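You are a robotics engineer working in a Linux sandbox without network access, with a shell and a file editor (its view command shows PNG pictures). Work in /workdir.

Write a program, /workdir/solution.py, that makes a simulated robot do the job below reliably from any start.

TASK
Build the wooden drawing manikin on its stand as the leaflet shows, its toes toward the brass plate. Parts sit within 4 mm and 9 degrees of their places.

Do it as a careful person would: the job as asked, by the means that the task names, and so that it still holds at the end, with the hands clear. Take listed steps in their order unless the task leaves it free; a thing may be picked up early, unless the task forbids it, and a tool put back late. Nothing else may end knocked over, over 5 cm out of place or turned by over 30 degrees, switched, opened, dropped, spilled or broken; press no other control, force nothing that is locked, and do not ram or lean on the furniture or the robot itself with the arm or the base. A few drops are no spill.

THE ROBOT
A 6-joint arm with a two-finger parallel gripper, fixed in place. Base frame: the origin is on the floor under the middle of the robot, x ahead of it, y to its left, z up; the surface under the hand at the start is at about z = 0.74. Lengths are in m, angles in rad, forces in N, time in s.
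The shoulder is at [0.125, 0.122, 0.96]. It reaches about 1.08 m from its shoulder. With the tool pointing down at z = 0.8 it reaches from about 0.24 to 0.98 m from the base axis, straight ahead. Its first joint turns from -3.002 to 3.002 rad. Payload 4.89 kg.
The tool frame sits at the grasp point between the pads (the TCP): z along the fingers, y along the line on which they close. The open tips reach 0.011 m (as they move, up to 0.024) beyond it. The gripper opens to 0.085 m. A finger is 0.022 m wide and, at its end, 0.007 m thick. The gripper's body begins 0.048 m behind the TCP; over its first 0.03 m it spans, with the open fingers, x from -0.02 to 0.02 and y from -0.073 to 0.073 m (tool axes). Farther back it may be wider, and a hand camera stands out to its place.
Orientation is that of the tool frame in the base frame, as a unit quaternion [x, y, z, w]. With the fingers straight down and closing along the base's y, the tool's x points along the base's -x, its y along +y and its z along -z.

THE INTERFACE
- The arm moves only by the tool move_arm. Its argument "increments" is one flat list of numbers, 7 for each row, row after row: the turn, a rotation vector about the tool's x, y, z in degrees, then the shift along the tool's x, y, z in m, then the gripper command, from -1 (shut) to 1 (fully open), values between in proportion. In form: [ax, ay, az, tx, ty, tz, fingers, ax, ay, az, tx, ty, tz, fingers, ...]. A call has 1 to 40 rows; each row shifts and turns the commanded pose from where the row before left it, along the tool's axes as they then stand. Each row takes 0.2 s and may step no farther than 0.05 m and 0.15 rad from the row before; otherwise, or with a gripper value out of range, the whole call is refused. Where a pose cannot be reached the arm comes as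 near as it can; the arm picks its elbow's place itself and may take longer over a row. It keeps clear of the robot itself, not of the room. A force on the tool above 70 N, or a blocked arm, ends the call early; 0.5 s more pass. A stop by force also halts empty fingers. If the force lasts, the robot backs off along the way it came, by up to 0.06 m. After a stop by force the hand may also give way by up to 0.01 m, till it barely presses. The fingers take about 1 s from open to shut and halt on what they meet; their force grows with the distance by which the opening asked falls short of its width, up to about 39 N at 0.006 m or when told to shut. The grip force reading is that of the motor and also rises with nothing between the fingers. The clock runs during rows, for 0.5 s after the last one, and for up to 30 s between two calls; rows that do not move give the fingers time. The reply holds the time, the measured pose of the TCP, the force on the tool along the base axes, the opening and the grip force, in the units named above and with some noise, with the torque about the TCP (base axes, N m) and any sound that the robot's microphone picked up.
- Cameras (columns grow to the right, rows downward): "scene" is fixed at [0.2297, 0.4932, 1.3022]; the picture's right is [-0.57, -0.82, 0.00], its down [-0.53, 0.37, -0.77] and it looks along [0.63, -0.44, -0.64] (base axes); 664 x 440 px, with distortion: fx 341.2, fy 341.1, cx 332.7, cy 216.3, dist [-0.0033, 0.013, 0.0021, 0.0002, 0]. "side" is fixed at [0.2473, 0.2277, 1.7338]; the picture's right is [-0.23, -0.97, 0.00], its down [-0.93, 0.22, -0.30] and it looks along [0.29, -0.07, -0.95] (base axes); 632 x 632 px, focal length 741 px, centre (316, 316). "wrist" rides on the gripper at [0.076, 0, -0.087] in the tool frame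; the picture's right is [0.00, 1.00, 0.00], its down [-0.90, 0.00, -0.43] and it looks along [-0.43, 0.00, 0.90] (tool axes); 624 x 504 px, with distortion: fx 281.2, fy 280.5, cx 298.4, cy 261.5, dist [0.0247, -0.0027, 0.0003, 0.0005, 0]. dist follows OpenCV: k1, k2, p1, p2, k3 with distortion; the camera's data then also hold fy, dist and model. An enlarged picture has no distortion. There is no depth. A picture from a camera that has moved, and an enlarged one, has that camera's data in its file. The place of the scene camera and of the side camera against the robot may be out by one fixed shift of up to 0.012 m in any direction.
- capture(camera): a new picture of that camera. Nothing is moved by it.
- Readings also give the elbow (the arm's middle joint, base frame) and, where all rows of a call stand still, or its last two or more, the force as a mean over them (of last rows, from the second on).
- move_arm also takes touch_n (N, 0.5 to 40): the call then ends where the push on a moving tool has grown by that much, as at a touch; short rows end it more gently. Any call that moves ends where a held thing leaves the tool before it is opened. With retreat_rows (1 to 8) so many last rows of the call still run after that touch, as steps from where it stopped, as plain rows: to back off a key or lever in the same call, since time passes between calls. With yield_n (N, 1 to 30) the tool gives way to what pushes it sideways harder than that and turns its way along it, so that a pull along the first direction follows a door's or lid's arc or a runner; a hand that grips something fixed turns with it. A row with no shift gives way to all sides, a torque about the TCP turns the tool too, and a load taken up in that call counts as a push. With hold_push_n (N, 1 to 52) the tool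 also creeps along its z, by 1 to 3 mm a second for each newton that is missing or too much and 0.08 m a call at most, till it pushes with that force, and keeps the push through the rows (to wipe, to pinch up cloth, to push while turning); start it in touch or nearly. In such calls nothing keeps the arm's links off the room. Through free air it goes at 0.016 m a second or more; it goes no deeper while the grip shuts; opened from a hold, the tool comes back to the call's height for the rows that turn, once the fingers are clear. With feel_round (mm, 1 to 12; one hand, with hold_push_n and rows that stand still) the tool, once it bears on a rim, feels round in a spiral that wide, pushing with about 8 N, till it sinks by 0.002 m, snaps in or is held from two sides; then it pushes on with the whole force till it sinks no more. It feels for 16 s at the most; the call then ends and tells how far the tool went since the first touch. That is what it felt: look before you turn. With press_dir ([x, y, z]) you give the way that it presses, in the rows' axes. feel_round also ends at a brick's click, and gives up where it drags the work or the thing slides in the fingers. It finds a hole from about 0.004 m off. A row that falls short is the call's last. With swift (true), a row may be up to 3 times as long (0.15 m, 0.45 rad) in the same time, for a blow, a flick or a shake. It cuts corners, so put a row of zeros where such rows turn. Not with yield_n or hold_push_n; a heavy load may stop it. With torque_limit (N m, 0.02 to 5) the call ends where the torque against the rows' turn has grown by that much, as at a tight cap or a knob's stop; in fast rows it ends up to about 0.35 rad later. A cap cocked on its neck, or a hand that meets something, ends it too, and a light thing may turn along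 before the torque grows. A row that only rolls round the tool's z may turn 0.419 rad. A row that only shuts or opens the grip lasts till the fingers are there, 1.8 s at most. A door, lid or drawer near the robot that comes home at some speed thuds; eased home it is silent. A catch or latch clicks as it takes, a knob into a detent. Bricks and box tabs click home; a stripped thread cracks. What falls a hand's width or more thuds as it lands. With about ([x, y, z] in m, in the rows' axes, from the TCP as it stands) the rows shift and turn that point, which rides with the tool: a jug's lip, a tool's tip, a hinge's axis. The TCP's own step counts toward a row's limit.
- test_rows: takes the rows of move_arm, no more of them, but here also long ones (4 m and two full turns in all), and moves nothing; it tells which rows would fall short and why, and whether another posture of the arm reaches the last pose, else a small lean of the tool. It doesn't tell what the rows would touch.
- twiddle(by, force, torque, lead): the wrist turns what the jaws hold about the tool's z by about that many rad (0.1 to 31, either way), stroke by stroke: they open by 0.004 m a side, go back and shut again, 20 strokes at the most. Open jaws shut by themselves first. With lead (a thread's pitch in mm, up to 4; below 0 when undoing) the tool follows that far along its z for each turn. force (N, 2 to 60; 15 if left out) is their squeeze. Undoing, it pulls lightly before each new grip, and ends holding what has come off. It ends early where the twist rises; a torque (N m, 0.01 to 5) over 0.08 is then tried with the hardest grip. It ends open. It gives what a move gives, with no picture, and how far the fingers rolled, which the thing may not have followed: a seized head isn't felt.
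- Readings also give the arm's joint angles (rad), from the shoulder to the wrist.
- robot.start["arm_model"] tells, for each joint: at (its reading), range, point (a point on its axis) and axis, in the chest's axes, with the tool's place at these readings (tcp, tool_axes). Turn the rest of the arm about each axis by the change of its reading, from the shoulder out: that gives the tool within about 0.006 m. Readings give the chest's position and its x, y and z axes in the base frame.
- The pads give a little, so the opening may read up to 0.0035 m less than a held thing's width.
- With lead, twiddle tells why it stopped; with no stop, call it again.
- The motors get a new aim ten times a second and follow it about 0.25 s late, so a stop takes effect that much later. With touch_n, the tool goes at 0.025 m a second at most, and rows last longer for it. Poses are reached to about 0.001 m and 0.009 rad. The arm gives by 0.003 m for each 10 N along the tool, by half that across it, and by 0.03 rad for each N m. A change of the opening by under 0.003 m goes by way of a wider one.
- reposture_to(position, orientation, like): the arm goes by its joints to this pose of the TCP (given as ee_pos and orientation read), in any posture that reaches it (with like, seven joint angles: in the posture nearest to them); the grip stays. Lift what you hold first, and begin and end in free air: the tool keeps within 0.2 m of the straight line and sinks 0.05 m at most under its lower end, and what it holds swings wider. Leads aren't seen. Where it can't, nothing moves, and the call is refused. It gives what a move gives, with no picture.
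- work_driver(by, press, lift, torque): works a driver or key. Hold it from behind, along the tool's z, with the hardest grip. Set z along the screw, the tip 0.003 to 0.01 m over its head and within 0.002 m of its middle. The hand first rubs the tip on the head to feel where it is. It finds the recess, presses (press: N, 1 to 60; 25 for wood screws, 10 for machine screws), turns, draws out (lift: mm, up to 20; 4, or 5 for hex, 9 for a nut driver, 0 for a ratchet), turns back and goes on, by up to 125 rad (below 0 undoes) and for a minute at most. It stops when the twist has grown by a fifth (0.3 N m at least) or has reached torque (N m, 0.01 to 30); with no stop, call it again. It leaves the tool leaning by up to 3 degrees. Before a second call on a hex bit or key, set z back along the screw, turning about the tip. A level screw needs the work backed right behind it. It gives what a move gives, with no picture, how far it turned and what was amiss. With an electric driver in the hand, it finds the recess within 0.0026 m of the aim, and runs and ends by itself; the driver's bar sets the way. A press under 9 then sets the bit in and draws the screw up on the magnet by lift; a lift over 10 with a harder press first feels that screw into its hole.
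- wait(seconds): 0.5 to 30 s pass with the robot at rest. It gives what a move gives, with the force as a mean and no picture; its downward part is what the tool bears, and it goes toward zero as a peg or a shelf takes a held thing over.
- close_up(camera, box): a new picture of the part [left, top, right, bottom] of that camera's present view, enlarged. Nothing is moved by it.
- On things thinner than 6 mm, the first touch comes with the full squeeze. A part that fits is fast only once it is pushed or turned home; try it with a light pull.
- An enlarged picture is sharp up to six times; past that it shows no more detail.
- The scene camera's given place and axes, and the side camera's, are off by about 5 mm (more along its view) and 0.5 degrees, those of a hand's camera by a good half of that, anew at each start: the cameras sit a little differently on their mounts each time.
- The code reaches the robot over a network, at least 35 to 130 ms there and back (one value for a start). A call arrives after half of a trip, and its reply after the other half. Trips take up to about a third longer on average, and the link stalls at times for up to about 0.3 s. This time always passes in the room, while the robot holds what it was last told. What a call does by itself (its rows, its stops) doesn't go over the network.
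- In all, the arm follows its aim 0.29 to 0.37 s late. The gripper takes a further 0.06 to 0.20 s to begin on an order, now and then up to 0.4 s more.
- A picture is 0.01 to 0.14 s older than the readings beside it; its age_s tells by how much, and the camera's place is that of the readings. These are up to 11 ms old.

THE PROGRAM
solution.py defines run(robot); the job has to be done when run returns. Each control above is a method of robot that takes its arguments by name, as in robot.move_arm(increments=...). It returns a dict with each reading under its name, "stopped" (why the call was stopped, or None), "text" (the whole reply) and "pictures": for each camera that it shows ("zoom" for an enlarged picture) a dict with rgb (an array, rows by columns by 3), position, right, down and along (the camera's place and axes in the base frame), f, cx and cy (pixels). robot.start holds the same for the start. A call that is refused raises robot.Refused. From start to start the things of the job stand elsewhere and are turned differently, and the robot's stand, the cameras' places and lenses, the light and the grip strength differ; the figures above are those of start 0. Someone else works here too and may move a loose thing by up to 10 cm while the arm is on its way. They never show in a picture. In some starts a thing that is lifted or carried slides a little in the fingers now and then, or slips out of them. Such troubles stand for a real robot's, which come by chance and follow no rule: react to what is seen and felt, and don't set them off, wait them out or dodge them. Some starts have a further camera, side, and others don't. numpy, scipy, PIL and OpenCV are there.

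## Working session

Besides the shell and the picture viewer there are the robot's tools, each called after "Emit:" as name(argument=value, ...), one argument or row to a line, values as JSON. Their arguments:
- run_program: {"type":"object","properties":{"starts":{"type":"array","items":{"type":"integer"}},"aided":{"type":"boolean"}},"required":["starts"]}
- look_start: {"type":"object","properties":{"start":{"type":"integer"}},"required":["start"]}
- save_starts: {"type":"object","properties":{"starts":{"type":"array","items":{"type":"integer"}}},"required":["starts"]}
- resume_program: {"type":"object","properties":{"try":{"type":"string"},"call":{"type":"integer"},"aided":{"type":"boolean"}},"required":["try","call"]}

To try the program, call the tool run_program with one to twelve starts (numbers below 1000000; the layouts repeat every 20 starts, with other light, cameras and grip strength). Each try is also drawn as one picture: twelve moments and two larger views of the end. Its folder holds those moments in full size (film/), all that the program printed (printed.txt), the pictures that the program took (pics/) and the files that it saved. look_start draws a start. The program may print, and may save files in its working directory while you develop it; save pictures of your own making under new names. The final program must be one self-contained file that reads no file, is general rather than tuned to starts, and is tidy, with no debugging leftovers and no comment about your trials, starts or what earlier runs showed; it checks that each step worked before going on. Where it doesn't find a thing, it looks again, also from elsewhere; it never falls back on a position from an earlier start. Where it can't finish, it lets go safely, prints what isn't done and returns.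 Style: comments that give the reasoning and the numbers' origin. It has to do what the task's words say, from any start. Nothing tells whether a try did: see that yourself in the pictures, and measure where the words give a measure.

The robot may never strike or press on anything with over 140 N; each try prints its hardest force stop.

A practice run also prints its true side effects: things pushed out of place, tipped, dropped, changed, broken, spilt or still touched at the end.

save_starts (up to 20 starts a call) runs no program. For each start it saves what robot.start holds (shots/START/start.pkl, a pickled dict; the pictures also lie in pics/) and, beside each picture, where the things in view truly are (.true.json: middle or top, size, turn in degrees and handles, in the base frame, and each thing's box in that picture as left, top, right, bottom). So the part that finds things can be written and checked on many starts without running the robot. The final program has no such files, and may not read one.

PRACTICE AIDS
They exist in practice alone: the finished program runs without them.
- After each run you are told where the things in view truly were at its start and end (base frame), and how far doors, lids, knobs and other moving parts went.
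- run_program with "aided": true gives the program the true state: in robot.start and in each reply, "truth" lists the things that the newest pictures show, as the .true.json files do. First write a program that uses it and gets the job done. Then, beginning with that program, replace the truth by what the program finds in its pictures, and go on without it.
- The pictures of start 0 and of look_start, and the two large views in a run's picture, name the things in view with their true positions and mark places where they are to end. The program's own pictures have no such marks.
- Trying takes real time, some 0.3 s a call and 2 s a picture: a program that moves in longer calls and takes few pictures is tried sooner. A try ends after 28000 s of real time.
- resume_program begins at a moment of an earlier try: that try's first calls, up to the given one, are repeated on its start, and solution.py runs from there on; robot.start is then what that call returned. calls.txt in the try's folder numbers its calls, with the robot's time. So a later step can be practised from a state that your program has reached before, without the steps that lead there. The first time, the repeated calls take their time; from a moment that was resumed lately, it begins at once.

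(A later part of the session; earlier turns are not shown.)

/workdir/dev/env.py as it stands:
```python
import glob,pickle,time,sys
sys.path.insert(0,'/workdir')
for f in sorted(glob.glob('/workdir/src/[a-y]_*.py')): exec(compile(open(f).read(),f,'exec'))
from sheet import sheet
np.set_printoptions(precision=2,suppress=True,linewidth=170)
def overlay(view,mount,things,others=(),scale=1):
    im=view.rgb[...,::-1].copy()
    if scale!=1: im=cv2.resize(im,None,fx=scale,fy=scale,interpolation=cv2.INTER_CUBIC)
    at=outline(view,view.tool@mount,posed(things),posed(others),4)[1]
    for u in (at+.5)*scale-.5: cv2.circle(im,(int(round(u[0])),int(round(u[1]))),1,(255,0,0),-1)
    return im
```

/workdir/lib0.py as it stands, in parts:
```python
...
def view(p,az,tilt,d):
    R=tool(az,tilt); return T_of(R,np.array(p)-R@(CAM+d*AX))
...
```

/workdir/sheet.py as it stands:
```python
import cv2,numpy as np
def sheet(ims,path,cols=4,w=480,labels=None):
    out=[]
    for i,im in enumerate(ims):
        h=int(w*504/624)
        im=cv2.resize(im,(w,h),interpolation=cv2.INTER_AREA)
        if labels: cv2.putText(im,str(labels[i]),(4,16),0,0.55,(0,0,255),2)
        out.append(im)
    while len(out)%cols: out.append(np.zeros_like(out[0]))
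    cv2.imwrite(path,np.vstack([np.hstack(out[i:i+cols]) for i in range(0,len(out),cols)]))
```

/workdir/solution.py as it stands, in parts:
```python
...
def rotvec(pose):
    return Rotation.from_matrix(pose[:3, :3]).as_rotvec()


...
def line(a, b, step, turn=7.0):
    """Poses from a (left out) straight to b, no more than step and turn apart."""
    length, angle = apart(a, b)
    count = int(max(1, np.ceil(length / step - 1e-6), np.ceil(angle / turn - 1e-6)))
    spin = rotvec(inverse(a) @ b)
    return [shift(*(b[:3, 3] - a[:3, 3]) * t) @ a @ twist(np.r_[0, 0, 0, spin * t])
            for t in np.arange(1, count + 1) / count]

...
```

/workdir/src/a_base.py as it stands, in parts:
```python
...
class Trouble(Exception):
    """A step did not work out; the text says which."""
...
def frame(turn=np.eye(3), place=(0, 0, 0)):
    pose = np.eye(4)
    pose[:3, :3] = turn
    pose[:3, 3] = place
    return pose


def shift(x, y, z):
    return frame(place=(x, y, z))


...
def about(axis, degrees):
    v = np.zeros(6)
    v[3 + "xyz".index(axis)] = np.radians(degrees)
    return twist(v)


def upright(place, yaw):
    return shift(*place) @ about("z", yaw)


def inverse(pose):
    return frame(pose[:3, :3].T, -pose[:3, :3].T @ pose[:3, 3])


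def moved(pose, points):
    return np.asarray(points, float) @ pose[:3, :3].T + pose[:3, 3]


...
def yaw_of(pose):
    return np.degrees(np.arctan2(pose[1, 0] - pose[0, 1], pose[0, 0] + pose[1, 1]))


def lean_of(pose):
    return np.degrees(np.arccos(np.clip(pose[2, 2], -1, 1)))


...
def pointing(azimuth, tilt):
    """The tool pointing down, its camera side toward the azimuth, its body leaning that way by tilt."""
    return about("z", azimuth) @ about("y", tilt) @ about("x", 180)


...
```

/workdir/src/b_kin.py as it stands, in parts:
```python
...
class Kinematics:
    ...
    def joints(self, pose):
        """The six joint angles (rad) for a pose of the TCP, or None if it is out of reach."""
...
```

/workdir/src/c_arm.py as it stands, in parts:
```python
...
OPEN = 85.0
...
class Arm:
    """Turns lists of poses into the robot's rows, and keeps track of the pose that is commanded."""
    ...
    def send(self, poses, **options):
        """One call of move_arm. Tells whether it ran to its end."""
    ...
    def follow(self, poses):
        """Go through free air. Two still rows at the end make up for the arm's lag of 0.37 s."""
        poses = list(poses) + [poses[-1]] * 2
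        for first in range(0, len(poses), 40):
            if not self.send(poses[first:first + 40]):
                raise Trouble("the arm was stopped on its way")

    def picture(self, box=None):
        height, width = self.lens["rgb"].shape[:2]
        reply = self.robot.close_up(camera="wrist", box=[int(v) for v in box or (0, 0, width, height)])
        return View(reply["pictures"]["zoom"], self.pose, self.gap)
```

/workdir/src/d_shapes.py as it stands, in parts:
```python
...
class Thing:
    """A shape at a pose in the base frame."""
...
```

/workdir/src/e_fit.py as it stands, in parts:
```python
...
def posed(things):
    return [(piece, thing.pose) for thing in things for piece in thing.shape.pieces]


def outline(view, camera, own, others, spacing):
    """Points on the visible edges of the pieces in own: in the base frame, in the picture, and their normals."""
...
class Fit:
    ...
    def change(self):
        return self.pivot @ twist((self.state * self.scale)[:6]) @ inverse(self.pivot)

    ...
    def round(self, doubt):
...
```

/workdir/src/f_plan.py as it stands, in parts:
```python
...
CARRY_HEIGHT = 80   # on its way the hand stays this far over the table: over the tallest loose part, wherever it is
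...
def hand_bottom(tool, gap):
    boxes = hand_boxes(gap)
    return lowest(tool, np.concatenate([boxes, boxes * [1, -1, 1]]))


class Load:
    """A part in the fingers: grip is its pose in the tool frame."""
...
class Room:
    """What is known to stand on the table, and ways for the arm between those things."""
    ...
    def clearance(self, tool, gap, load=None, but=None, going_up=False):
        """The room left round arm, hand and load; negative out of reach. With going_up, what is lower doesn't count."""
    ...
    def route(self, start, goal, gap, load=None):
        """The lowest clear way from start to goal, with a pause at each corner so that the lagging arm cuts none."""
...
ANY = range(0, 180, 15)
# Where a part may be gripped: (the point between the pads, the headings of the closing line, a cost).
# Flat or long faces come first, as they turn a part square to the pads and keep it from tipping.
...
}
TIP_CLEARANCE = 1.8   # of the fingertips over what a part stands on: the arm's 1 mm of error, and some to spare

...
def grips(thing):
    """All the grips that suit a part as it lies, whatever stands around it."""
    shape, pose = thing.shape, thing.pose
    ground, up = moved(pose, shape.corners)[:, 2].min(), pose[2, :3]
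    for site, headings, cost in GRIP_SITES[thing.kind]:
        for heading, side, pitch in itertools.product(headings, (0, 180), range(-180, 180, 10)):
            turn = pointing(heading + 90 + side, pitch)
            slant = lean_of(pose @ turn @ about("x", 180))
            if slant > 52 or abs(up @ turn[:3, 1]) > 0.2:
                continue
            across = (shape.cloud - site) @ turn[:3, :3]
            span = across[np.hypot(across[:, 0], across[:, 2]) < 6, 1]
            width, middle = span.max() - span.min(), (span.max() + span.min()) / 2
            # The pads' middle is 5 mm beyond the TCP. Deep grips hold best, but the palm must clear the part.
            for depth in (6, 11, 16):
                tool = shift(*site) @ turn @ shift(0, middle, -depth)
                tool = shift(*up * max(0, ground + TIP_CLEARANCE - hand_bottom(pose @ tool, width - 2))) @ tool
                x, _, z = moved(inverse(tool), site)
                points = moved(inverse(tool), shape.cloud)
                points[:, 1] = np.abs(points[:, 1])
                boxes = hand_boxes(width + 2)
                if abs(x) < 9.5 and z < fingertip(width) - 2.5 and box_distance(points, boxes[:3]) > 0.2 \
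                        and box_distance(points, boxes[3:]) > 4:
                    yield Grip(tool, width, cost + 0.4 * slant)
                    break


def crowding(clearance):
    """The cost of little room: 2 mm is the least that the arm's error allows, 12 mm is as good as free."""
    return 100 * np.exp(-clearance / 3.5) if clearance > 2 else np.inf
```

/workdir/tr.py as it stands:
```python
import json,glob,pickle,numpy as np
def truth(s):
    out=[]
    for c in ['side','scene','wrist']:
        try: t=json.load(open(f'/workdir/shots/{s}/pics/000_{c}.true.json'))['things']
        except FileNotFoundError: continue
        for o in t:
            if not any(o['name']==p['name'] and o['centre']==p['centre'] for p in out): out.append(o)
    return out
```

```bash
cd /workdir; python3 - <<'E'
s=open('src/f_plan.py').read()
a=s.index('# Where a part may be gripped'); b=s.index('TIP_CLEARANCE =')
s=s[:a]+'''# Where a part may be gripped: (the point between the pads, its width there, headings of the closing line, a cost).
# Flat or long faces come first, as they turn a part square to the pads and keep it from tipping.
GRIP_SITES = {
    "foot": [((0, -11.55, 7), 46.7, [90], 0), ((0, -22, 7), 21.6, [0], 25)],
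    "shin": [((0, 0, 43), 19.6, ANY, 0)],
    "thigh": [((0, 0, 36), 24.7, ANY, 0)],
    "pelvis": [((0, 0, 9), 32.2, [90], 0), ((0, 0, 9), 57.9, [0], 40)],
    "waist ball": [((0, 0, 9), 26.4, ANY, 0)],
    "chest": [((0, 0, 35), 33.9, [90], 0), ((0, 0, 54), 13.4, [0], 90)],
    "head": [((0, 0, 22), 28.6, ANY, 0)],
    "upper arm": [((26, 0, 7.6), 15, [90], 0), ((0, 0, 6), 21.9, [75, 90, 105], 30), ((24.7, 0, 7), 71.3, [0], 70)],
    "forearm": [((0, 0, 15), 14.9, [90], 0), ((0, 0, 15), 14.9, [60, 75, 105, 120], 10), ((0, 0, 12), 14.9, ANY, 40)],
}
'''+s[b:]
s=s.replace("for site, headings, cost in GRIP_SITES","for site, width, headings, cost in GRIP_SITES")
a=s.index("            across = (shape.cloud - site)"); b=s.index("            # The pads' middle")
s=s[:a]+s[b:]
s=s.replace("shift(0, middle, -depth)","shift(0, 0, -depth)").replace("boxes[3:]) > 4","boxes[3:]) > 2.5").replace("(6, 11, 16)","(6, 11, 16, 19)")
open('src/f_plan.py','w').write(s)
E
cat > src/h_job.py <<'E'
# ---------------------------------------------------------------- the job

class Seat:
    """A part's place in the stand's frame. plunge is how far above it the socket meets its peg, pin or rod."""

    def __init__(self, kind, x, z, plunge, yaws):
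        self.kind, self.plunge, self.yaws = kind, plunge, yaws
        self.pose = shift(x, 0, z)


EITHER_WAY, ROUND = (0, 180), range(0, 360, 15)
# In the leaflet's order. Each height is the one below plus that part's own; the rod ends at 233, the pins at 50.
SEATS = [Seat("foot", x, 20, 30, [0]) for x in (-16, 16)] \
    + [Seat("shin", x, 40, 10, ROUND) for x in (-16, 16)] \
    + [Seat("thigh", x, 98, 10, ROUND) for x in (-16, 16)] \
    + [Seat("pelvis", 0, 158, 75, EITHER_WAY), Seat("waist ball", 0, 186, 47, EITHER_WAY),
       Seat("chest", 0, 204, 29, EITHER_WAY), Seat("head", 0, 261.1, 10, ROUND)] \
    + [Seat("upper arm", x, 238.05, 10, [yaw]) for x, yaw in ((-42, 180), (42, 0))] \
    + [Seat("forearm", x, 252.6, 10, EITHER_WAY) for x in (-94, 94)]

SLACK = 9.0   # the fingers open this much wider than a part to go round it or to let it go


class Job:
    def __init__(self, robot):
        self.arm = Arm(robot)
        self.room = Room(self.arm.kin)
        self.load = None
        self.built = []   # the stand and what is on it

    # ------------------------------------------------------------ moving and looking

    def travel(self, goal, gap=None):
        """Go to goal by a clear way. The fingers take the opening gap as they arrive."""
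        arm = self.arm
        way = self.room.route(arm.aim, goal, arm.gap, self.load)
        if way is None:
            raise Trouble("there is no clear way")
        arm.follow(way)
        if gap is not None:
            arm.fingers(gap)

    def zoom(self, points):
        """A picture that these points just fill, enlarged at most the six times that stay sharp."""
        lens = self.arm.lens
        size = np.array(lens["rgb"].shape[1::-1])
        local = moved(inverse(self.arm.pose @ self.arm.mount), points)
        at = lens["f"] * local[:, :2] / np.maximum(local[:, 2:], 10) + [lens["cx"], lens["cy"]]
        low, high = np.clip(at.min(0), 0, size), np.clip(at.max(0), 0, size)
        half = size / 2 * np.clip(((high - low + 24) / size).max(), 1 / 6, 1)
        middle = np.clip((low + high) / 2, half, size - half)
        return self.arm.picture(tuple(np.round(np.r_[middle - half, middle + half])))

    def fit(self, things, views, freedom, doubt, pivot=None, **more):
        others = [thing for thing in self.room.things if thing not in things and thing.kind != "leaflet"]
        pivot = upright(things[0].pose[:3, 3], 0) if pivot is None else pivot
        return Fit(things, others, views, self.arm.mount, pivot, freedom, doubt, **more)

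    def viewpoint(self, point, distance, azimuth, tilt):
        """The tool's pose from which the camera has the point in the middle of its picture."""
        turn = pointing(azimuth, tilt)
        return shift(*point - moved(turn @ self.arm.mount, (0, 0, distance))) @ turn

    def calibrate(self):
        """Views from all round the stand give its pose, the table's height and the camera's true mount at once."""
        stand, views = self.room.stand, []
        bearing = np.degrees(np.arctan2(stand.pose[1, 3], stand.pose[0, 3]))
        for turn, tilt in ((60, 25), (110, -5), (160, 30), (200, -5), (250, 30), (300, 5)):
            for distance, lean in itertools.product((240, 280, 330, 390), (tilt, tilt - 15)):
                goal = self.viewpoint(moved(stand.pose, (0, 0, 40)), distance, bearing + turn, lean)
                if self.room.clearance(goal, OPEN) > 25 and hand_bottom(goal, OPEN) > self.room.table + 100:
                    self.travel(goal)
                    views += [self.zoom(moved(stand.pose, stand.shape.pieces[0].points)), self.arm.picture()]
                    break
        fit = self.fit([stand], views, (6, 6, 1, 0, 0, 6), 10, mount_freedom=(4, 0.4))
        stand.pose, self.arm.mount = fit.change @ stand.pose, fit.mount
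        self.room.table = stand.pose[2, 3]
        return fit

    # ------------------------------------------------------------ picking

    def best_grip(self, thing, ends):
        """The best (cost, grip, end) for taking thing to one of the poses in ends, or None."""
        room, known, best = self.room, {}, None

        def cost_at(tool, width):
            key = (np.round(tool, 2) + 0.0).tobytes()
            if key not in known:
                least = room.clearance(tool, width + SLACK, but=thing, going_up=True)
                above = room.kin.joints(shift(0, 0, 70) @ tool)
                # Near the end of its range the last joint would leave no room for correcting the turn.
                known[key] = np.inf if above is None else crowding(least) + 20 * max(0, abs(above[5]) - 2.6)
            return known[key]

        for grip in sorted(grips(thing), key=lambda grip: grip.cost):
            if best and grip.cost >= best[0]:
                break
            start = thing.pose @ grip.tool
            cost = grip.cost + cost_at(start, grip.width)
            if cost == np.inf or (best and cost >= best[0]):
                continue
            for end in ends:
                tool = end @ grip.tool
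                if lean_of(tool @ about("x", 180)) > 56 or cost_at(tool, grip.width) == np.inf:
                    continue
                swing = np.abs(room.kin.joints(tool) - room.kin.joints(start)).max()
                total = cost + cost_at(tool, grip.width) + swing
                if best is None or total < best[0]:
                    best = total, grip, end
        return best

    def ends_of(self, seat):
        return [self.room.stand.pose @ seat.pose @ about("z", yaw) for yaw in seat.yaws]

    def over(self, thing, grip):
        """The pose straight above a grip from which the camera sees the part between the open fingers."""
        tool = thing.pose @ grip.tool
        top = max(moved(thing.pose, thing.shape.corners)[:, 2].max() + 15, self.room.table + CARRY_HEIGHT)
        return shift(0, 0, top - hand_bottom(tool, grip.width)) @ tool
E
python3 - <<'E'
s=open('/workdir/src/c_arm.py').read()
s=s.replace('''    def picture(self''','''    def fingers(self, opening):
        """A row that only works the fingers lasts till they are there."""
        self.opening = min(opening, OPEN)
        self.send([self.aim] * 2)

    def picture(self''')
open('/workdir/src/c_arm.py','w').write(s)
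E
cat > dev/t_plan.py <<'E'
exec(open('/workdir/dev/env.py').read())
exec(open('/workdir/dev/truthy.py').read())
from tr import truth
for s in map(int,sys.argv[1:]):
    st=pickle.load(open(f'/workdir/shots/{s}/start.pkl','rb'))
    class R: start=st
    j=Job(R); j.room.things=things_of(truth(s)); j.room.stand=[t for t in j.room.things if t.kind=='stand'][0]
    loose=[t for t in j.room.things if t.kind in GRIP_SITES]; out=[]; t0=time.time(); at=j.arm.aim
    for seat in SEATS:
        c=[(j.best_grip(t,j.ends_of(seat)),t) for t in loose if t.kind==seat.kind]
        ok=[x for x in c if x[0]]
        if not ok:
            t=c[0][1]; loose.remove(t); t.pose=j.ends_of(seat)[0]; out.append(f'{seat.kind}:NONE'); continue
        (cost,g,end),t=min(ok,key=lambda x:x[0][0]); 
        a=j.over(t,g); r1=j.room.route(at,a,g.width+SLACK); b=shift(0,0,seat.plunge+12)@end@g.tool
        r2=j.room.route(a,b,g.width,Load(t,inverse(g.tool),g.width)); at=shift(0,0,40)@b
        out.append(f"{seat.kind[:5]}:{cost:.0f}/{lean_of(g.tool@about('x',180)):.0f}/{'-' if r1 is None else len(r1)}/{'-' if r2 is None else round(max(p[2,3] for p in r2)-740)}")
        loose.remove(t); t.pose=end
    print(s,round(time.time()-t0),' '.join(out))
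E
cat > dev/truthy.py <<'E'
def thing_of(o):
    kind={'peg board':'rack'}.get(o['name'],o['name'].replace('manikin ',''))
    if kind not in SHAPES: return None
    m=SHAPES[kind].middle; c=np.array(o['centre'])*1000
    T=upright(c,o['yaw'])@shift(*-m); T[2,3]=o['foot_top_z'][0]*1000
    return Thing(kind,T)
def things_of(tr):
    out=[t for t in map(thing_of,tr) if t]
    if not any(t.kind=='rack' for t in out):
        tall=[t for t in out if t.kind in('shin','thigh','forearm') and 750<t.pose[2,3]<754]
        if len(tall)==6: out.append(Thing('rack',upright((*np.mean([t.pose[:2,3] for t in tall],0),740),yaw_of(tall[0].pose))))
    return out
E
(python3 dev/t_plan.py 0 1 2 3 4 5 6 7 8 9 > /tmp/p1 2>&1 & python3 dev/t_plan.py 10 11 12 13 14 15 16 17 18 19 >/tmp/p2 2>&1; wait; cat /tmp/p1 /tmp/p2)
```

```text
0 49 foot:27/30/9/298 foot:25/50/35/156 shin:25/40/28/156 shin:25/40/35/320 thigh:21/40/19/161 thigh:20/30/18/240 pelvi:22/30/22/281 waist:4/0/11/282 chest:1/0/18/318 head:2/0/34/349 upper:4/0/14/351 upper:3/0/39/286 forea:10/0/26/338 forea:23/30/13/348
1 48 foot:24/40/23/158 foot:25/40/16/298 shin:26/30/36/157 shin:25/30/41/153 thigh:22/30/34/162 thigh:20/30/31/161 pelvi:22/30/24/301 waist:4/0/17/280 chest:1/0/15/320 head:2/0/35/354 upper:4/0/14/350 upper:2/0/22/286 forea:9/0/29/359 forea:38/40/29/355
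2 42 foot:24/50/10/123 foot:NONE shin:28/30/26/180 shin:24/30/37/326 thigh:21/40/33/161 thigh:21/30/22/323 pelvi:39/20/23/289 waist:5/0/10/289 chest:2/0/9/316 head:2/0/16/351 upper:4/0/20/286 upper:2/0/31/286 forea:13/10/47/330 forea:20/30/13/371
3 40 foot:21/40/14/264 foot:NONE shin:23/40/11/145 shin:29/50/29/144 thigh:20/40/28/161 thigh:23/30/22/161 pelvi:22/30/10/289 waist:10/10/17/283 chest:8/0/19/321 head:2/0/12/349 upper:3/0/20/286 upper:2/0/12/286 forea:8/0/11/333 forea:13/10/21/331
4 41 foot:44/30/11/298 foot:24/50/31/123 shin:23/40/27/320 shin:29/50/30/144 thigh:20/40/29/232 thigh:23/30/25/161 pelvi:22/50/18/286 waist:9/10/11/285 chest:2/0/23/328 head:2/0/13/351 upper:3/0/16/286 upper:3/0/18/286 forea:9/0/12/335 forea:13/10/22/330
5 40 foot:21/40/18/298 foot:24/30/47/232 shin:25/40/27/285 shin:25/30/33/147 thigh:20/40/39/161 thigh:21/30/35/161 pelvi:22/50/34/279 waist:8/10/17/286 chest:2/0/12/316 head:2/0/14/350 upper:2/0/28/286 upper:4/0/12/360 forea:22/0/10/345 forea:29/20/46/335
6 42 foot:27/30/16/274 foot:NONE shin:25/30/13/156 shin:25/30/30/155 thigh:20/40/21/161 thigh:20/30/19/161 pelvi:22/30/31/281 waist:5/0/23/293 chest:2/0/14/324 head:6/10/19/318 upper:2/0/17/286 upper:9/10/30/351 forea:9/0/11/363 forea:9/0/20/340
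7 45 foot:25/40/12/158 foot:NONE shin:24/40/16/145 shin:28/50/28/179 thigh:21/40/30/161 thigh:23/30/17/161 pelvi:22/30/21/283 waist:5/0/11/288 chest:2/0/17/316 head:2/0/18/350 upper:4/0/31/315 upper:3/0/11/286 forea:13/10/14/336 forea:17/20/24/329
8 43 foot:20/40/14/123 foot:24/50/33/156 shin:23/40/29/145 shin:32/40/36/320 thigh:20/40/47/161 thigh:23/30/24/161 pelvi:22/50/17/314 waist:4/0/14/280 chest:2/0/30/317 head:2/0/16/353 upper:3/0/24/286 upper:3/0/19/286 forea:8/0/11/334 forea:8/0/25/327
9 48 foot:30/30/18/127 foot:21/40/49/123 shin:28/50/29/179 shin:26/30/28/220 thigh:21/40/28/161 thigh:21/30/18/224 pelvi:23/30/31/309 waist:4/0/37/291 chest:2/0/11/321 head:2/0/12/361 upper:3/0/26/286 upper:4/0/22/351 forea:9/0/17/340 forea:9/0/16/369
10 42 foot:22/40/18/294 foot:24/50/30/121 shin:25/40/26/180 shin:30/30/43/145 thigh:21/30/46/161 thigh:23/30/15/161 pelvi:22/50/15/279 waist:4/0/18/280 chest:1/0/16/318 head:2/0/19/350 upper:3/0/28/286 upper:3/0/24/286 forea:13/10/14/344 forea:21/30/17/329
11 43 foot:31/30/19/126 foot:21/40/34/123 shin:28/30/37/145 shin:26/30/40/152 thigh:21/40/21/161 thigh:20/30/18/161 pelvi:23/30/13/283 waist:4/0/8/280 chest:6/10/20/319 head:6/0/13/360 upper:2/0/28/286 upper:5/0/13/286 forea:9/0/13/334 forea:10/0/19/342
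12 42 foot:22/40/21/193 foot:NONE shin:23/40/23/255 shin:42/50/39/214 thigh:21/40/25/305 thigh:23/30/27/161 pelvi:23/30/19/316 waist:4/0/16/285 chest:2/0/16/320 head:2/0/21/349 upper:4/0/26/286 upper:3/0/15/286 forea:9/0/11/355 forea:17/20/22/329
13 42 foot:21/40/7/146 foot:26/50/40/191 shin:24/40/25/285 shin:24/40/45/181 thigh:20/40/41/263 thigh:21/30/45/161 pelvi:22/50/27/279 waist:4/0/17/287 chest:2/0/9/324 head:2/0/14/354 upper:2/0/25/286 upper:4/0/27/286 forea:8/0/14/362 forea:12/10/24/330
14 44 foot:26/50/7/296 foot:22/40/32/158 shin:24/40/38/320 shin:25/40/41/183 thigh:21/40/25/294 thigh:21/30/26/161 pelvi:22/50/29/314 waist:4/0/19/286 chest:2/0/9/327 head:2/0/15/350 upper:3/0/34/286 upper:3/0/13/368 forea:14/10/24/388 forea:20/30/42/329
15 49 foot:22/40/18/158 foot:23/40/10/333 shin:24/40/49/184 shin:25/40/32/285 thigh:21/30/50/162 thigh:20/30/36/231 pelvi:22/30/44/283 waist:7/0/29/280 chest:2/0/33/316 head:2/0/19/349 upper:5/0/25/356 upper:2/0/34/286 forea:16/20/24/336 forea:25/30/12/330
16 50 foot:22/40/22/333 foot:27/50/29/296 shin:25/30/25/320 shin:25/30/36/153 thigh:20/40/42/163 thigh:21/30/34/161 pelvi:23/30/24/281 waist:4/0/17/298 chest:2/0/15/316 head:2/0/21/351 upper:3/0/19/286 upper:3/0/13/357 forea:17/20/27/355 forea:24/30/22/332
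17 42 foot:NONE foot:21/40/10/298 shin:26/30/30/145 shin:24/40/39/155 thigh:21/40/24/161 thigh:21/30/19/177 pelvi:22/50/29/314 waist:4/0/21/279 chest:2/0/12/318 head:2/0/13/356 upper:3/0/33/315 upper:2/0/19/286 forea:9/0/27/338 forea:11/0/13/360
18 52 foot:23/40/10/158 foot:22/40/33/298 shin:24/40/44/146 shin:26/40/32/285 thigh:20/40/46/161 thigh:20/30/37/232 pelvi:22/30/17/281 waist:4/0/16/292 chest:1/0/16/317 head:2/0/25/355 upper:4/0/17/330 upper:2/0/37/286 forea:16/20/40/330 forea:24/30/30/365
19 48 foot:22/40/13/158 foot:64/30/38/123 shin:25/30/31/320 shin:24/40/41/147 thigh:20/40/43/161 thigh:21/30/41/161 pelvi:23/30/38/283 waist:5/0/12/285 chest:2/0/15/318 head:2/0/33/353 upper:2/0/17/286 upper:4/0/14/362 forea:17/20/13/369 forea:24/40/35/328
```

```bash
cd /workdir; sed -i 's/cost + 0.4 \* slant)/cost + 0.015 * slant ** 2)/' src/f_plan.py; cat > dev/dbg.py <<'E'
import pickle,time
np.set_printoptions(precision=2,suppress=True,linewidth=200)
LOG=open('log.txt','w',buffering=1); T0=time.time(); NP=[0]
def log(*a): print(f'[{time.time()-T0:.0f}]',*a,file=LOG)
def overlay(view,mount,things,others=(),scale=1):
    im=view.rgb[...,::-1].copy()
    at=outline(view,view.tool@mount,posed(things),posed(others),4)[1]
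    for u in at: cv2.circle(im,(int(round(u[0])),int(round(u[1]))),1,(255,0,0),-1)
    return im
def save(name,im):
    NP[0]+=1; cv2.imwrite(f'ov_{NP[0]:03d}_{name.replace(" ","_")}.jpg',im)
def d6(T): return np.r_[T[:3,3],np.degrees(rotvec(T))]
E
cat > dev/exp1.py <<'E'
def run(robot):
    j=Job(robot); arm=j.arm; room=j.room
    room.things=things_of(robot.start['truth']); room.stand=st=[t for t in room.things if t.kind=='stand'][0]
    m0=arm.mount; p0=st.pose
    up=arm.aim.copy(); up[2,3]=1100; arm.follow(line(arm.aim,up,30))
    f=j.calibrate(); log('calib',d6(inverse(m0)@arm.mount),d6(inverse(p0)@st.pose),round(f.match,2))
    loose=[t for t in room.things if t.kind in GRIP_SITES]; j.built=[st]
    for t in room.things:
        if t is not st: t.pose=shift(0,0,room.table-740)@t.pose
    def show(name,f,things,v):
        save(name,overlay(v,arm.mount,things,[t for t in room.things if t not in things and t.kind!='leaflet']))
    for seat in SEATS:
        c=[(j.best_grip(t,j.ends_of(seat)),t) for t in loose if t.kind==seat.kind]
        (cost,g,end),t=min([x for x in c if x[0]],key=lambda x:x[0][0]); loose.remove(t)
        log('=====',seat.kind,'cost',round(cost),'tilt',round(lean_of(g.tool@about('x',180))))
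        j.travel(j.over(t,g),g.width+SLACK+15)
        v=j.zoom(moved(t.pose,t.shape.corners)); f=j.fit([t],[v],(2,2,.05,0,0,3),3); p=t.pose; t.pose=f.change@t.pose
        log('pre',d6(inverse(p)@t.pose),round(f.match,2)); show('pre',f,[t],v)
        arm.fingers(g.width+SLACK)
        goal=t.pose@g.tool; arm.follow(line(arm.aim,goal,10)); log('at',d6(inverse(goal)@arm.pose))
        arm.fingers(0); log('shut',round(arm.gap,1),g.width,arm.reply['finger_force'],arm.reply['force'],d6(inverse(goal)@arm.pose))
        v=j.zoom(moved(t.pose,t.shape.corners)); f=j.fit([t],[v],(1,1,.05,1,1,2),2); p=t.pose; t.pose=f.change@t.pose
        log('held',d6(inverse(p)@t.pose),round(f.match,2)); show('held',f,[t],v)
        grip=inverse(arm.pose)@t.pose; j.load=Load(t,grip,arm.gap)
        arm.follow(line(arm.aim,shift(0,0,25)@arm.aim,5)); log('lifted',round(arm.gap,1),arm.reply['finger_force'],arm.reply['force'])
        j.travel(shift(0,0,seat.plunge+12)@end@inverse(grip))
        t.pose=arm.pose@grip
        v=j.zoom(moved(t.pose,t.shape.corners)); f=j.fit([t],[v],(.5,.5,.3,1,1,2),2); p=t.pose; t.pose=f.change@t.pose
        log('hover',d6(inverse(p)@t.pose),round(f.match,2),round(arm.gap,1)); show('hover',f,[t],v)
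        grip=inverse(arm.pose)@t.pose
        v=arm.picture(); f=j.fit(j.built,[v],(2,2,.05,0,0,2),2); log('stand',d6(inverse(st.pose)@f.change@st.pose),round(f.match,2),f.points); show('stand',f,j.built,v)
        goal=shift(0,0,seat.plunge+2)@end@inverse(grip); arm.follow(line(arm.aim,goal,5))
        for i in range(4):
            e=(arm.pose@grip)[:3,3]-(goal@grip)[:3,3]; log('  err',e,np.degrees(rotvec(arm.pose@inverse(goal))))
            if np.hypot(*e[:2])<.35: break
            arm.follow([shift(*-e*.8)@arm.aim])
        log('  f0',robot.wait(seconds=.5)['mean force'])
        for i in range(60):
            h=(inverse(end)@arm.pose@grip)[:3,3]
            d=min(h[2]+1,2 if h[2]>seat.plunge-4 or h[2]<6 else 6)
            ok=arm.send(line(arm.aim,shift(0,0,-d)@arm.aim,1)+[shift(0,0,-d)@arm.aim]*2,touch_n=4)
            h=(inverse(end)@arm.pose@grip)[:3,3]
            log('  down',h,end[:3,:3].T@arm.reply.get('mean force',arm.reply['force']),'' if ok else 'TOUCH')
            if not ok or h[2]<-.6: break
        t.pose=arm.pose@grip
        v=j.zoom(moved(t.pose,t.shape.corners)); show('in',f,[t],v)
        arm.fingers(g.width+SLACK); j.load=None; t.pose=end; j.built.append(t)
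        arm.follow(line(arm.aim,shift(0,0,40)@arm.aim,10))
        v=j.zoom(moved(t.pose,t.shape.corners)); f=j.fit([t],[v],(.2,.2,2,.5,.5,2),2); log('placed',d6(inverse(end)@f.change@end),round(f.match,2)); show('placed',f,[t],v)
        v=arm.picture(); f=j.fit(j.built,[v],(2,2,.05,0,0,2),3); log('stand',d6(inverse(st.pose)@f.change@st.pose),round(f.match,2),f.points)
        if f.match>.7 and np.linalg.norm(d6(inverse(st.pose)@f.change@st.pose)[:2])>.7:
            for b in j.built: b.pose=f.change@b.pose
        if h[2]>3: log('FAILED'); break
    j.travel(shift(0,0,100)@arm.aim)
E
cat src/[a-y]_*.py dev/truthy.py dev/dbg.py dev/exp1.py > solution.py; python3 -m py_compile solution.py
```

```text
(no output)
```

Emit:
run_program(
  starts=[0],
  aided=true,
)

```text
start 0: the program ran to its end; ended at 142 s after 82 calls; force stops 0; side effects: none; picture: runs/009_start0/film.png
truly, at the start (base frame, m): manikin stand middle [0.497, 0.17, 0.856], turned -88.0 degrees; manikin foot middle [0.431, 0.043, 0.75], turned 51.0 degrees; manikin foot middle [0.324, 0.052, 0.75], turned 56.0 degrees; manikin shin middle [0.551, 0.36, 0.786], turned -106.0 degrees; manikin shin middle [0.651, 0.457, 0.786], turned -106.0 degrees; manikin thigh middle [0.635, 0.399, 0.787], turned -106.0 degrees; manikin thigh middle [0.618, 0.341, 0.787], turned -106.0 degrees; manikin pelvis middle [0.523, -0.206, 0.754], turned -27.0 degrees; manikin waist ball middle [0.625, -0.061, 0.749], turned 112.0 degrees; manikin chest middle [0.616, 0.099, 0.773], turned -75.0 degrees; manikin head middle [0.551, -0.002, 0.76], turned 165.0 degrees; manikin upper arm middle [0.49, -0.069, 0.752], turned -86.0 degrees; manikin forearm middle [0.584, 0.476, 0.784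], turned -106.0 degrees; manikin upper arm middle [0.35, -0.089, 0.752], turned -107.0 degrees; manikin forearm middle [0.568, 0.418, 0.784], turned -106.0 degrees; leaflet middle [0.789, -0.051, 0.873], turned -93.0 degrees
truly, at the end (base frame, m): manikin stand middle [0.497, 0.17, 0.856], turned -88.0 degrees; manikin foot middle [0.491, 0.185, 0.77], turned -88.0 degrees; manikin foot middle [0.506, 0.136, 0.77], turned -174.0 degrees; manikin shin middle [0.551, 0.36, 0.786], turned -106.0 degrees; manikin shin middle [0.651, 0.457, 0.786], turned -106.0 degrees; manikin thigh middle [0.635, 0.399, 0.787], turned -106.0 degrees; manikin thigh middle [0.618, 0.341, 0.787], turned -106.0 degrees; manikin pelvis middle [0.523, -0.206, 0.754], turned -27.0 degrees; manikin waist ball middle [0.625, -0.061, 0.749], turned 112.0 degrees; manikin chest middle [0.616, 0.099, 0.773], turned -75.0 degrees; manikin head middle [0.551, -0.002, 0.76], turned 165.0 degrees; manikin upper arm middle [0.49, -0.069, 0.752], turned -86.0 degrees; manikin forearm middle [0.584, 0.476, 0.784], turned -106.0 degrees; manikin upper arm middle [0.35, -0.089, 0.752], turned -107.0 degrees; manikin forearm middle [0.568, 0.418, 0.784], turned -106.0 degrees; peg board middle [0.601, 0.409, 0.749], turned -106.0 degrees
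```

```bash
cd /workdir; d=$(ls -d runs/* | tail -1); head -90 $d/log.txt
```

```text
[34] calib [-1.25 -1.09  1.23  0.03  0.15 -0.2 ] [ 0.33 -0.27  0.51  0.    0.    0.02] 0.87
[35] ===== foot cost 29 tilt 30
[40] pre [-0.01 -0.22 -0.03  0.    0.    0.14] 0.74
[42] at [-0.44  0.68  0.62  0.08 -0.09  0.32]
[45] shut 47.0 46.7 38.4 [-0.4, 0.8, -0.2] [-0.42  0.62  0.49  0.08 -0.09  0.32]
[47] held [-0.53  0.45 -0.01  0.08 -0.32 -1.26] 0.85
[50] lifted 47.0 38.2 [0.6, -0.5, -0.9]
[76] hover [ 1.02  0.15 -0.48  0.23  1.57  1.79] 0.99 47.0
[78] stand [ 0.63  0.17 -0.01  0.    0.   -0.4 ] 0.81 242
[80]   err [-0.08 -0.67 -1.03] [ 0.16  0.09 -0.08]
[82]   err [ 0.62 -0.17 -0.63] [ 0.16  0.09 -0.08]
[85]   err [0.02 0.63 0.17] [ 0.16  0.09 -0.08]
[87]   err [-0.58 -0.07  0.17] [ 0.16  0.09 -0.08]
[91]   f0 [-0.06, 0.08, -0.22]
[93]   down [-0.22  0.23 30.07] [-0.14  0.36 -0.43] 
[96]   down [ 0.66 -0.2  28.07] [-0.29 -0.14 -0.02] 
[99]   down [ 0.01  0.36 26.09] [0.23 0.09 0.17] 
[101]   down [ 0.56 -0.3  24.17] [-1.1   0.4   0.33] 
[105]   down [ 0.67 -0.1  17.57] [-0.1   0.08 -0.16] 
[109]   down [ 0.46 -0.19 11.47] [-0.1   0.23 -0.33] 
[112]   down [ 0.71 -0.37  5.28] [-1.82  1.49  0.82] 
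[115]   down [0.74 0.23 3.88] [-3.58  1.21  1.38] 
[117]   down [ 0.61 -0.19  2.42] [-2.36  2.27  1.64] 
[120]   down [ 0.62 -0.09  0.12] [-2.67  2.14  1.81] 
[122]   down [ 0.62 -0.09 -0.28] [-1.89  1.27  4.92] 
[124]   down [ 0.62 -0.09 -0.28] [-1.97  0.66  5.44] 
[127]   down [ 0.62 -0.08 -0.28] [-1.38  0.27  8.76] 
[129]   down [ 0.72 -0.09 -0.38] [-2.67 -2.43 11.58] TOUCH
[135] placed [ 0.14  0.03 -0.46  0.17  1.78  0.23] 0.88
[136] stand [ 0.69  0.19 -0.01  0.    0.   -0.27] 0.83 294
[136] ===== foot cost 29 tilt 30
[143] pre [ 0.61  0.39 -0.02  0.    0.    0.09] 0.81
[146] at [-0.25  0.04  0.06  0.33  0.08  0.06]
[148] shut 46.9 46.7 37.5 [-0.8, 1.2, -0.1] [-0.3  -0.04  0.08  0.33  0.08  0.06]
[150] held [-1.32  0.24 -0.04 -0.29 -1.92  1.12] 0.88
[152] lifted 46.9 38.0 [-0.6, -0.7, 0.5]
[175] hover [-0.07  0.06 -0.48  0.2   0.4  -1.32] 0.96 46.9
[176] stand [-0.6   0.05 -0.    0.    0.    0.33] 0.82 254
[179]   err [ 0.39 -0.27  0.29] [ 0.15  0.14 -0.18]
[180]   err [ 0.39 -0.27  0.29] [ 0.15  0.14 -0.18]
[182]   err [ 0.39 -0.27  0.29] [ 0.15  0.14 -0.18]
[184]   err [-0.31  0.43 -0.81] [ 0.15  0.14 -0.18]
[188]   f0 [-0.13, -0.21, -0.31]
[190]   down [-0.33 -0.1  29.99] [ 0.1  -0.1   0.06] 
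[192]   down [-0.04 -0.31 29.39] [-0.37 -0.45  3.22] TOUCH
[198] placed [ 0.04 -0.   -2.53 -0.37  0.54 -5.31] 0.21
[200] stand [-1.15  0.22  0.01  0.    0.    0.64] 0.78 297
[200] FAILED
```

```bash
cd /workdir; cat > dev/ov.py <<'E'
import sys,glob,cv2,os
sys.path.insert(0,'/workdir')
from sheet import sheet
d=sys.argv[1]; fs=sorted(glob.glob(d+'/ov_*.jpg'))
sel=sys.argv[2] if len(sys.argv)>2 else ''
if sel and sel[0].isdigit():
    idx=[]
    for p in sel.split(','):
        a=p.split('-'); idx+=range(int(a[0]),int(a[-1])+1)
    fs=[f for f in fs if int(os.path.basename(f).split('_')[1]) in idx]
elif sel: fs=[f for f in fs if any(s in f for s in sel.split(','))]
cols=int(sys.argv[3]) if len(sys.argv)>3 else 4
sheet([cv2.imread(f) for f in fs],'/workdir/pics/a.png',cols,min(624,1600//cols),[os.path.basename(f)[3:-4] for f in fs])
E
python3 dev/ov.py runs/009_start0 1-12 4; tail -5 runs/009_start0/calls.txt | cut -c1-300
```

```text
78 135.9 s move_arm
79 137.8 s move_arm
80 137.9 s close_up
81 138.1 s close_up
82 141.7 s move_arm
```

View /workdir/pics/a.png

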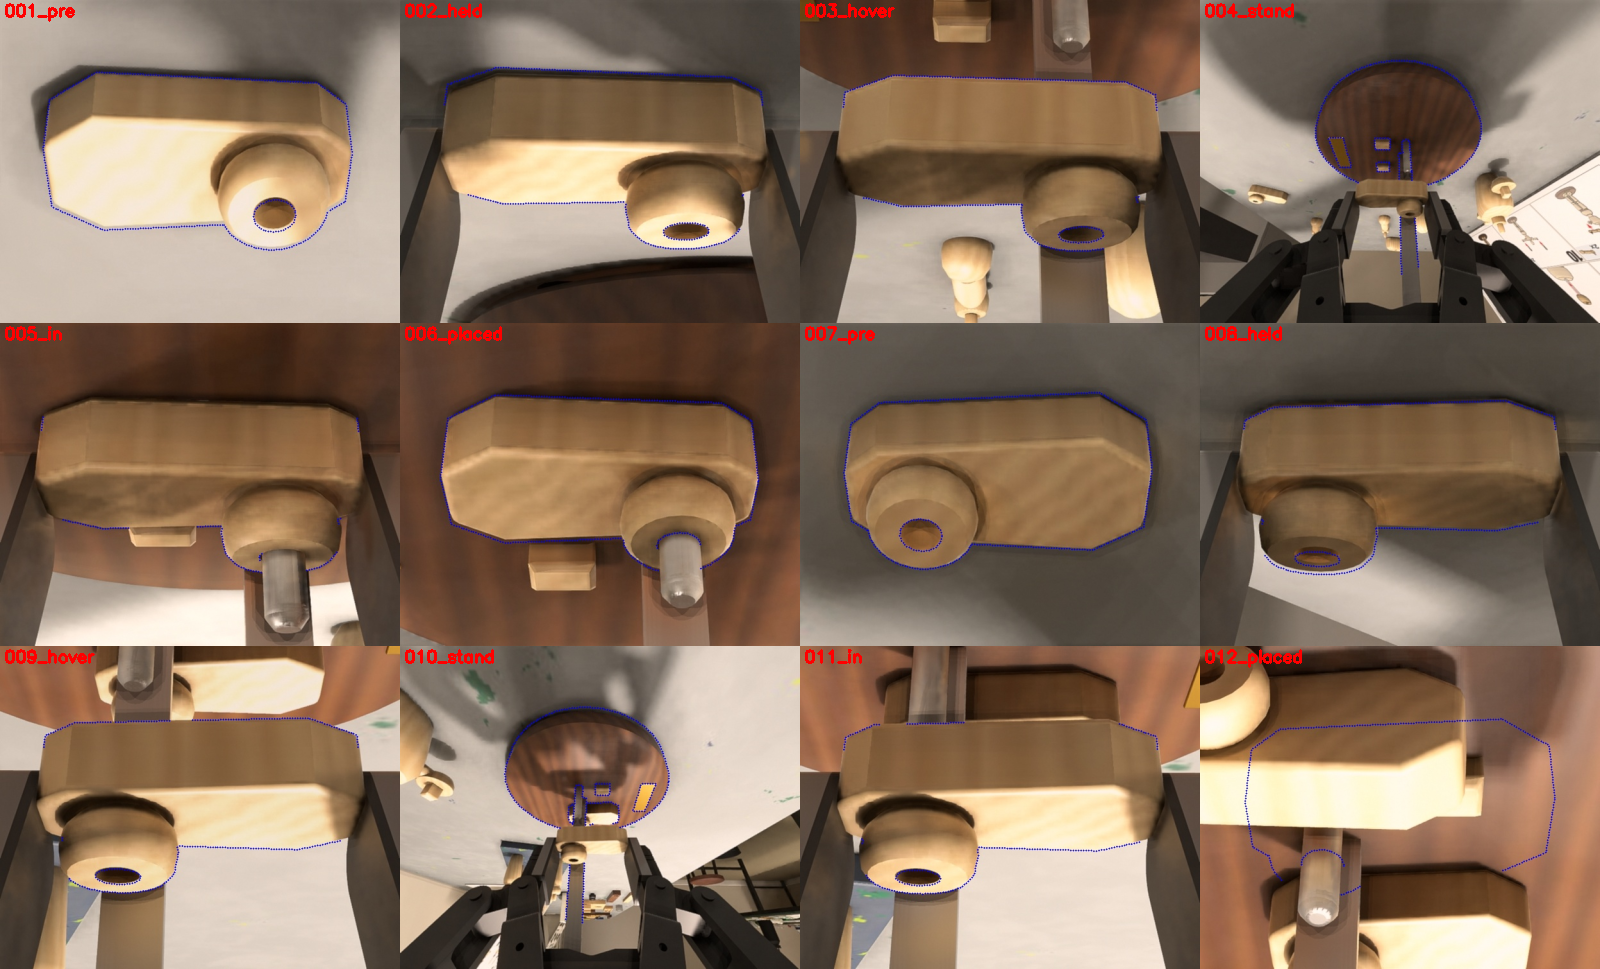

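```bash
cd /workdir; sed -n '29,75p' runs/006_start0/printed.txt | cut -c1-150
```

```text
x
1 [-0.7 -0.1 -0.3] [-0.4 -0.1 -0.3] [-0.11  0.    0.07] [-0.785, -0.117, 0.0, 2.054, 1.939, 1.571, -0.78]
1 [-0.7 -0.1 -0.3] [-0.1 -0.1 -0.3] [-0.11  0.    0.07] [-0.785, -0.117, 0.0, 2.054, 1.939, 1.571, -0.78]
1 [-0.7 -0.1 -0.3] [ 0.2 -0.1 -0.3] [-0.11  0.    0.07] [-0.785, -0.117, 0.0, 2.054, 1.939, 1.571, -0.78]
1 [-1.7 -0.2 -0.1] [-0.5  -0.21 -0.1 ] [-0.11  0.    0.07] [-0.787, -0.119, 0.0, 2.056, 1.939, 1.571, -0.782]
1 [-1.6 -0.2 -0.1] [-0.1  -0.21 -0.1 ] [-0.11  0.    0.07] [-0.787, -0.119, 0.0, 2.056, 1.939, 1.571, -0.782]
1 [-1.6 -0.2 -0.1] [ 0.2  -0.21 -0.1 ] [-0.11  0.    0.07] [-0.787, -0.119, 0.0, 2.056, 1.939, 1.571, -0.782]
1 [-2.4  0.3 -0.2] [-0.3   0.29 -0.2 ] [-0.11  0.    0.07] [-0.787, -0.122, 0.0, 2.058, 1.939, 1.571, -0.782]
1 [-2.4  0.3 -0.2] [-0.    0.29 -0.2 ] [-0.11  0.    0.07] [-0.787, -0.122, 0.0, 2.058, 1.939, 1.571, -0.782]
1 [-3.1 -0.5 -0.3] [-0.4  -0.51 -0.3 ] [-0.11  0.    0.07] [-0.791, -0.122, 0.0, 2.059, 1.939, 1.571, -0.784]
1 [-3.9 -0.1 -0.2] [-0.9  -0.12 -0.2 ] [-0.11  0.    0.07] [-0.791, -0.124, 0.0, 2.061, 1.937, 1.571, -0.785]
1 [-3.9 -0.1 -0.1] [-0.6  -0.12 -0.1 ] [-0.11  0.    0.07] [-0.791, -0.124, 0.0, 2.061, 1.937, 1.571, -0.785]
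1 [-3.9 -0.1 -0.1] [-0.3  -0.12 -0.1 ] [-0.11  0.    0.07] [-0.791, -0.124, 0.0, 2.061, 1.937, 1.571, -0.785]
1 [-3.9 -0.1 -0.1] [-0.   -0.12 -0.1 ] [-0.11  0.    0.07] [-0.791, -0.124, 0.0, 2.061, 1.937, 1.571, -0.785]
1 [-3.9 -0.1 -0.1] [ 0.3  -0.12 -0.1 ] [-0.11  0.    0.07] [-0.791, -0.124, 0.0, 2.061, 1.937, 1.571, -0.785]
-1 [-3.9 -0.1 -0.1] [-0.   -0.12 -0.1 ] [-0.11  0.    0.07] [-0.791, -0.124, 0.0, 2.061, 1.937, 1.571, -0.785]
-1 [-3.9 -0.1 -0.1] [-0.3  -0.12 -0.1 ] [-0.11  0.    0.07] [-0.791, -0.124, 0.0, 2.061, 1.937, 1.571, -0.785]
-1 [-3.9 -0.1 -0.1] [-0.6  -0.12 -0.1 ] [-0.11  0.    0.07] [-0.791, -0.124, 0.0, 2.061, 1.937, 1.571, -0.785]
-1 [-3.1 -0.4 -0.3] [-0.1  -0.42 -0.3 ] [-0.11  0.    0.07] [-0.791, -0.122, 0.0, 2.058, 1.937, 1.571, -0.784]
-1 [-3.2 -0.4 -0.3] [-0.5  -0.41 -0.3 ] [-0.11  0.    0.07] [-0.791, -0.122, 0.0, 2.059, 1.939, 1.571, -0.784]
-1 [-2.7  0.4 -0.3] [-0.3   0.39 -0.3 ] [-0.11  0.    0.07] [-0.787, -0.122, 0.0, 2.058, 1.939, 1.571, -0.782]
-1 [-2.7  0.3 -0.3] [-0.6   0.29 -0.3 ] [-0.11  0.    0.07] [-0.787, -0.122, 0.0, 2.058, 1.939, 1.571, -0.782]
-1 [-2.7  0.3 -0.3] [-0.9   0.29 -0.3 ] [-0.11  0.    0.07] [-0.787, -0.122, 0.0, 2.058, 1.939, 1.571, -0.782]
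-1 [-2.7  0.3 -0.3] [-1.2   0.29 -0.3 ] [-0.11  0.    0.07] [-0.787, -0.122, 0.0, 2.058, 1.939, 1.571, -0.782]
-1 [-1.4 -0.1 -0.2] [-0.2  -0.11 -0.2 ] [-0.11  0.    0.07] [-0.787, -0.119, 0.0, 2.056, 1.939, 1.571, -0.782]
-1 [-1.5 -0.1 -0.2] [-0.6 -0.1 -0.2] [-0.11  0.    0.07] [-0.787, -0.119, 0.0, 2.056, 1.939, 1.571, -0.782]
-1 [-0.3  0.   0. ] [ 0.3 -0.   0. ] [-0.11  0.    0.07] [-0.784, -0.117, 0.0, 2.053, 1.939, 1.571, -0.778]
-1 [-0.7  0.   0. ] [-0.4 -0.   0. ] [-0.11  0.    0.07] [-0.785, -0.117, 0.0, 2.054, 1.939, 1.571, -0.778]
-1 [-0.6  0.   0. ] [-0.6  0.   0. ] [-0.11  0.    0.07] [-0.785, -0.117, 0.0, 2.054, 1.939, 1.571, -0.778]
1 [-0.6  0.   0. ] [-0.3 -0.   0. ] [-0.11  0.    0.07] [-0.785, -0.117, 0.0, 2.054, 1.939, 1.571, -0.778]
1 [-0.7 -0.1  0. ] [-0.1 -0.1  0. ] [-0.11  0.    0.07] [-0.785, -0.117, 0.0, 2.054, 1.939, 1.571, -0.778]
1 [-0.6  0.   0. ] [ 0.3 -0.   0. ] [-0.11  0.    0.07] [-0.785, -0.117, 0.0, 2.054, 1.939, 1.571, -0.778]
z
1 [-0.8  0.1 -2.4] [ 0.1  0.1 -0.4] [-0.11  0.    0.07] [-0.785, -0.115, 0.0, 2.058, 1.944, 1.571, -0.778]
1 [-0.8  0.2 -4.3] [ 0.1  0.2 -0.3] [-0.11  0.    0.07] [-0.785, -0.113, 0.0, 2.063, 1.95, 1.571, -0.78]
1 [-0.9  0.1 -6.2] [-0.   0.1 -0.2] [-0.11  0.    0.07] [-0.785, -0.112, 0.0, 2.066, 1.957, 1.571, -0.78]
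1 [-1.3 -0.9 -8.2] [-0.4 -0.9 -0.2] [-0.11 -0.11  0.07] [-0.787, -0.11, 0.0, 2.07, 1.962, 1.571, -0.782]
1 [ -1.2  -0.7 -10.3] [-0.3 -0.7 -0.3] [-0.11  0.    0.07] [-0.787, -0.108, 0.0, 2.073, 1.967, 1.571, -0.782]
1 [ -1.4  -0.6 -12.2] [-0.5 -0.6 -0.2] [-0.11  0.    0.07] [-0.787, -0.106, 0.0, 2.077, 1.972, 1.571, -0.782]
1 [ -0.9   0.3 -14.4] [-0.   0.3 -0.4] [-0.11  0.    0.07] [-0.785, -0.103, 0.0, 2.08, 1.979, 1.571, -0.778]
1 [ -0.7   0.2 -16.5] [ 0.2  0.2 -0.5] [-0.11  0.    0.07] [-0.785, -0.101, 0.0, 2.086, 1.984, 1.571, -0.78]
1 [ -0.9   0.4 -18.5] [-0.   0.4 -0.5] [-0.11  0.    0.07] [-0.785, -0.099, 0.0, 2.089, 1.991, 1.571, -0.78]
1 [ -0.8   0.1 -19.4] [0.1 0.1 0.6] [-0.11  0.    0.07] [-0.785, -0.098, 0.0, 2.091, 1.995, 1.571, -0.78]
-1 [ -0.9   0.5 -18.3] [-0.   0.5 -0.3] [-0.11  0.    0.07] [-0.785, -0.099, 0.0, 2.089, 1.991, 1.571, -0.778]
-1 [ -1.    0.3 -16.3] [-0.1  0.3 -0.3] [-0.11  0.    0.07] [-0.785, -0.101, 0.0, 2.086, 1.984, 1.571, -0.778]
-1 [ -0.8   0.4 -14.3] [ 0.1  0.4 -0.3] [-0.11  0.    0.07] [-0.785, -0.103, 0.0, 2.082, 1.979, 1.571, -0.778]
-1 [ -0.7   0.5 -12. ] [0.2 0.5 0. ] [-0.11  0.    0.07] [-0.785, -0.106, 0.0, 2.077, 1.974, 1.571, -0.778]
```

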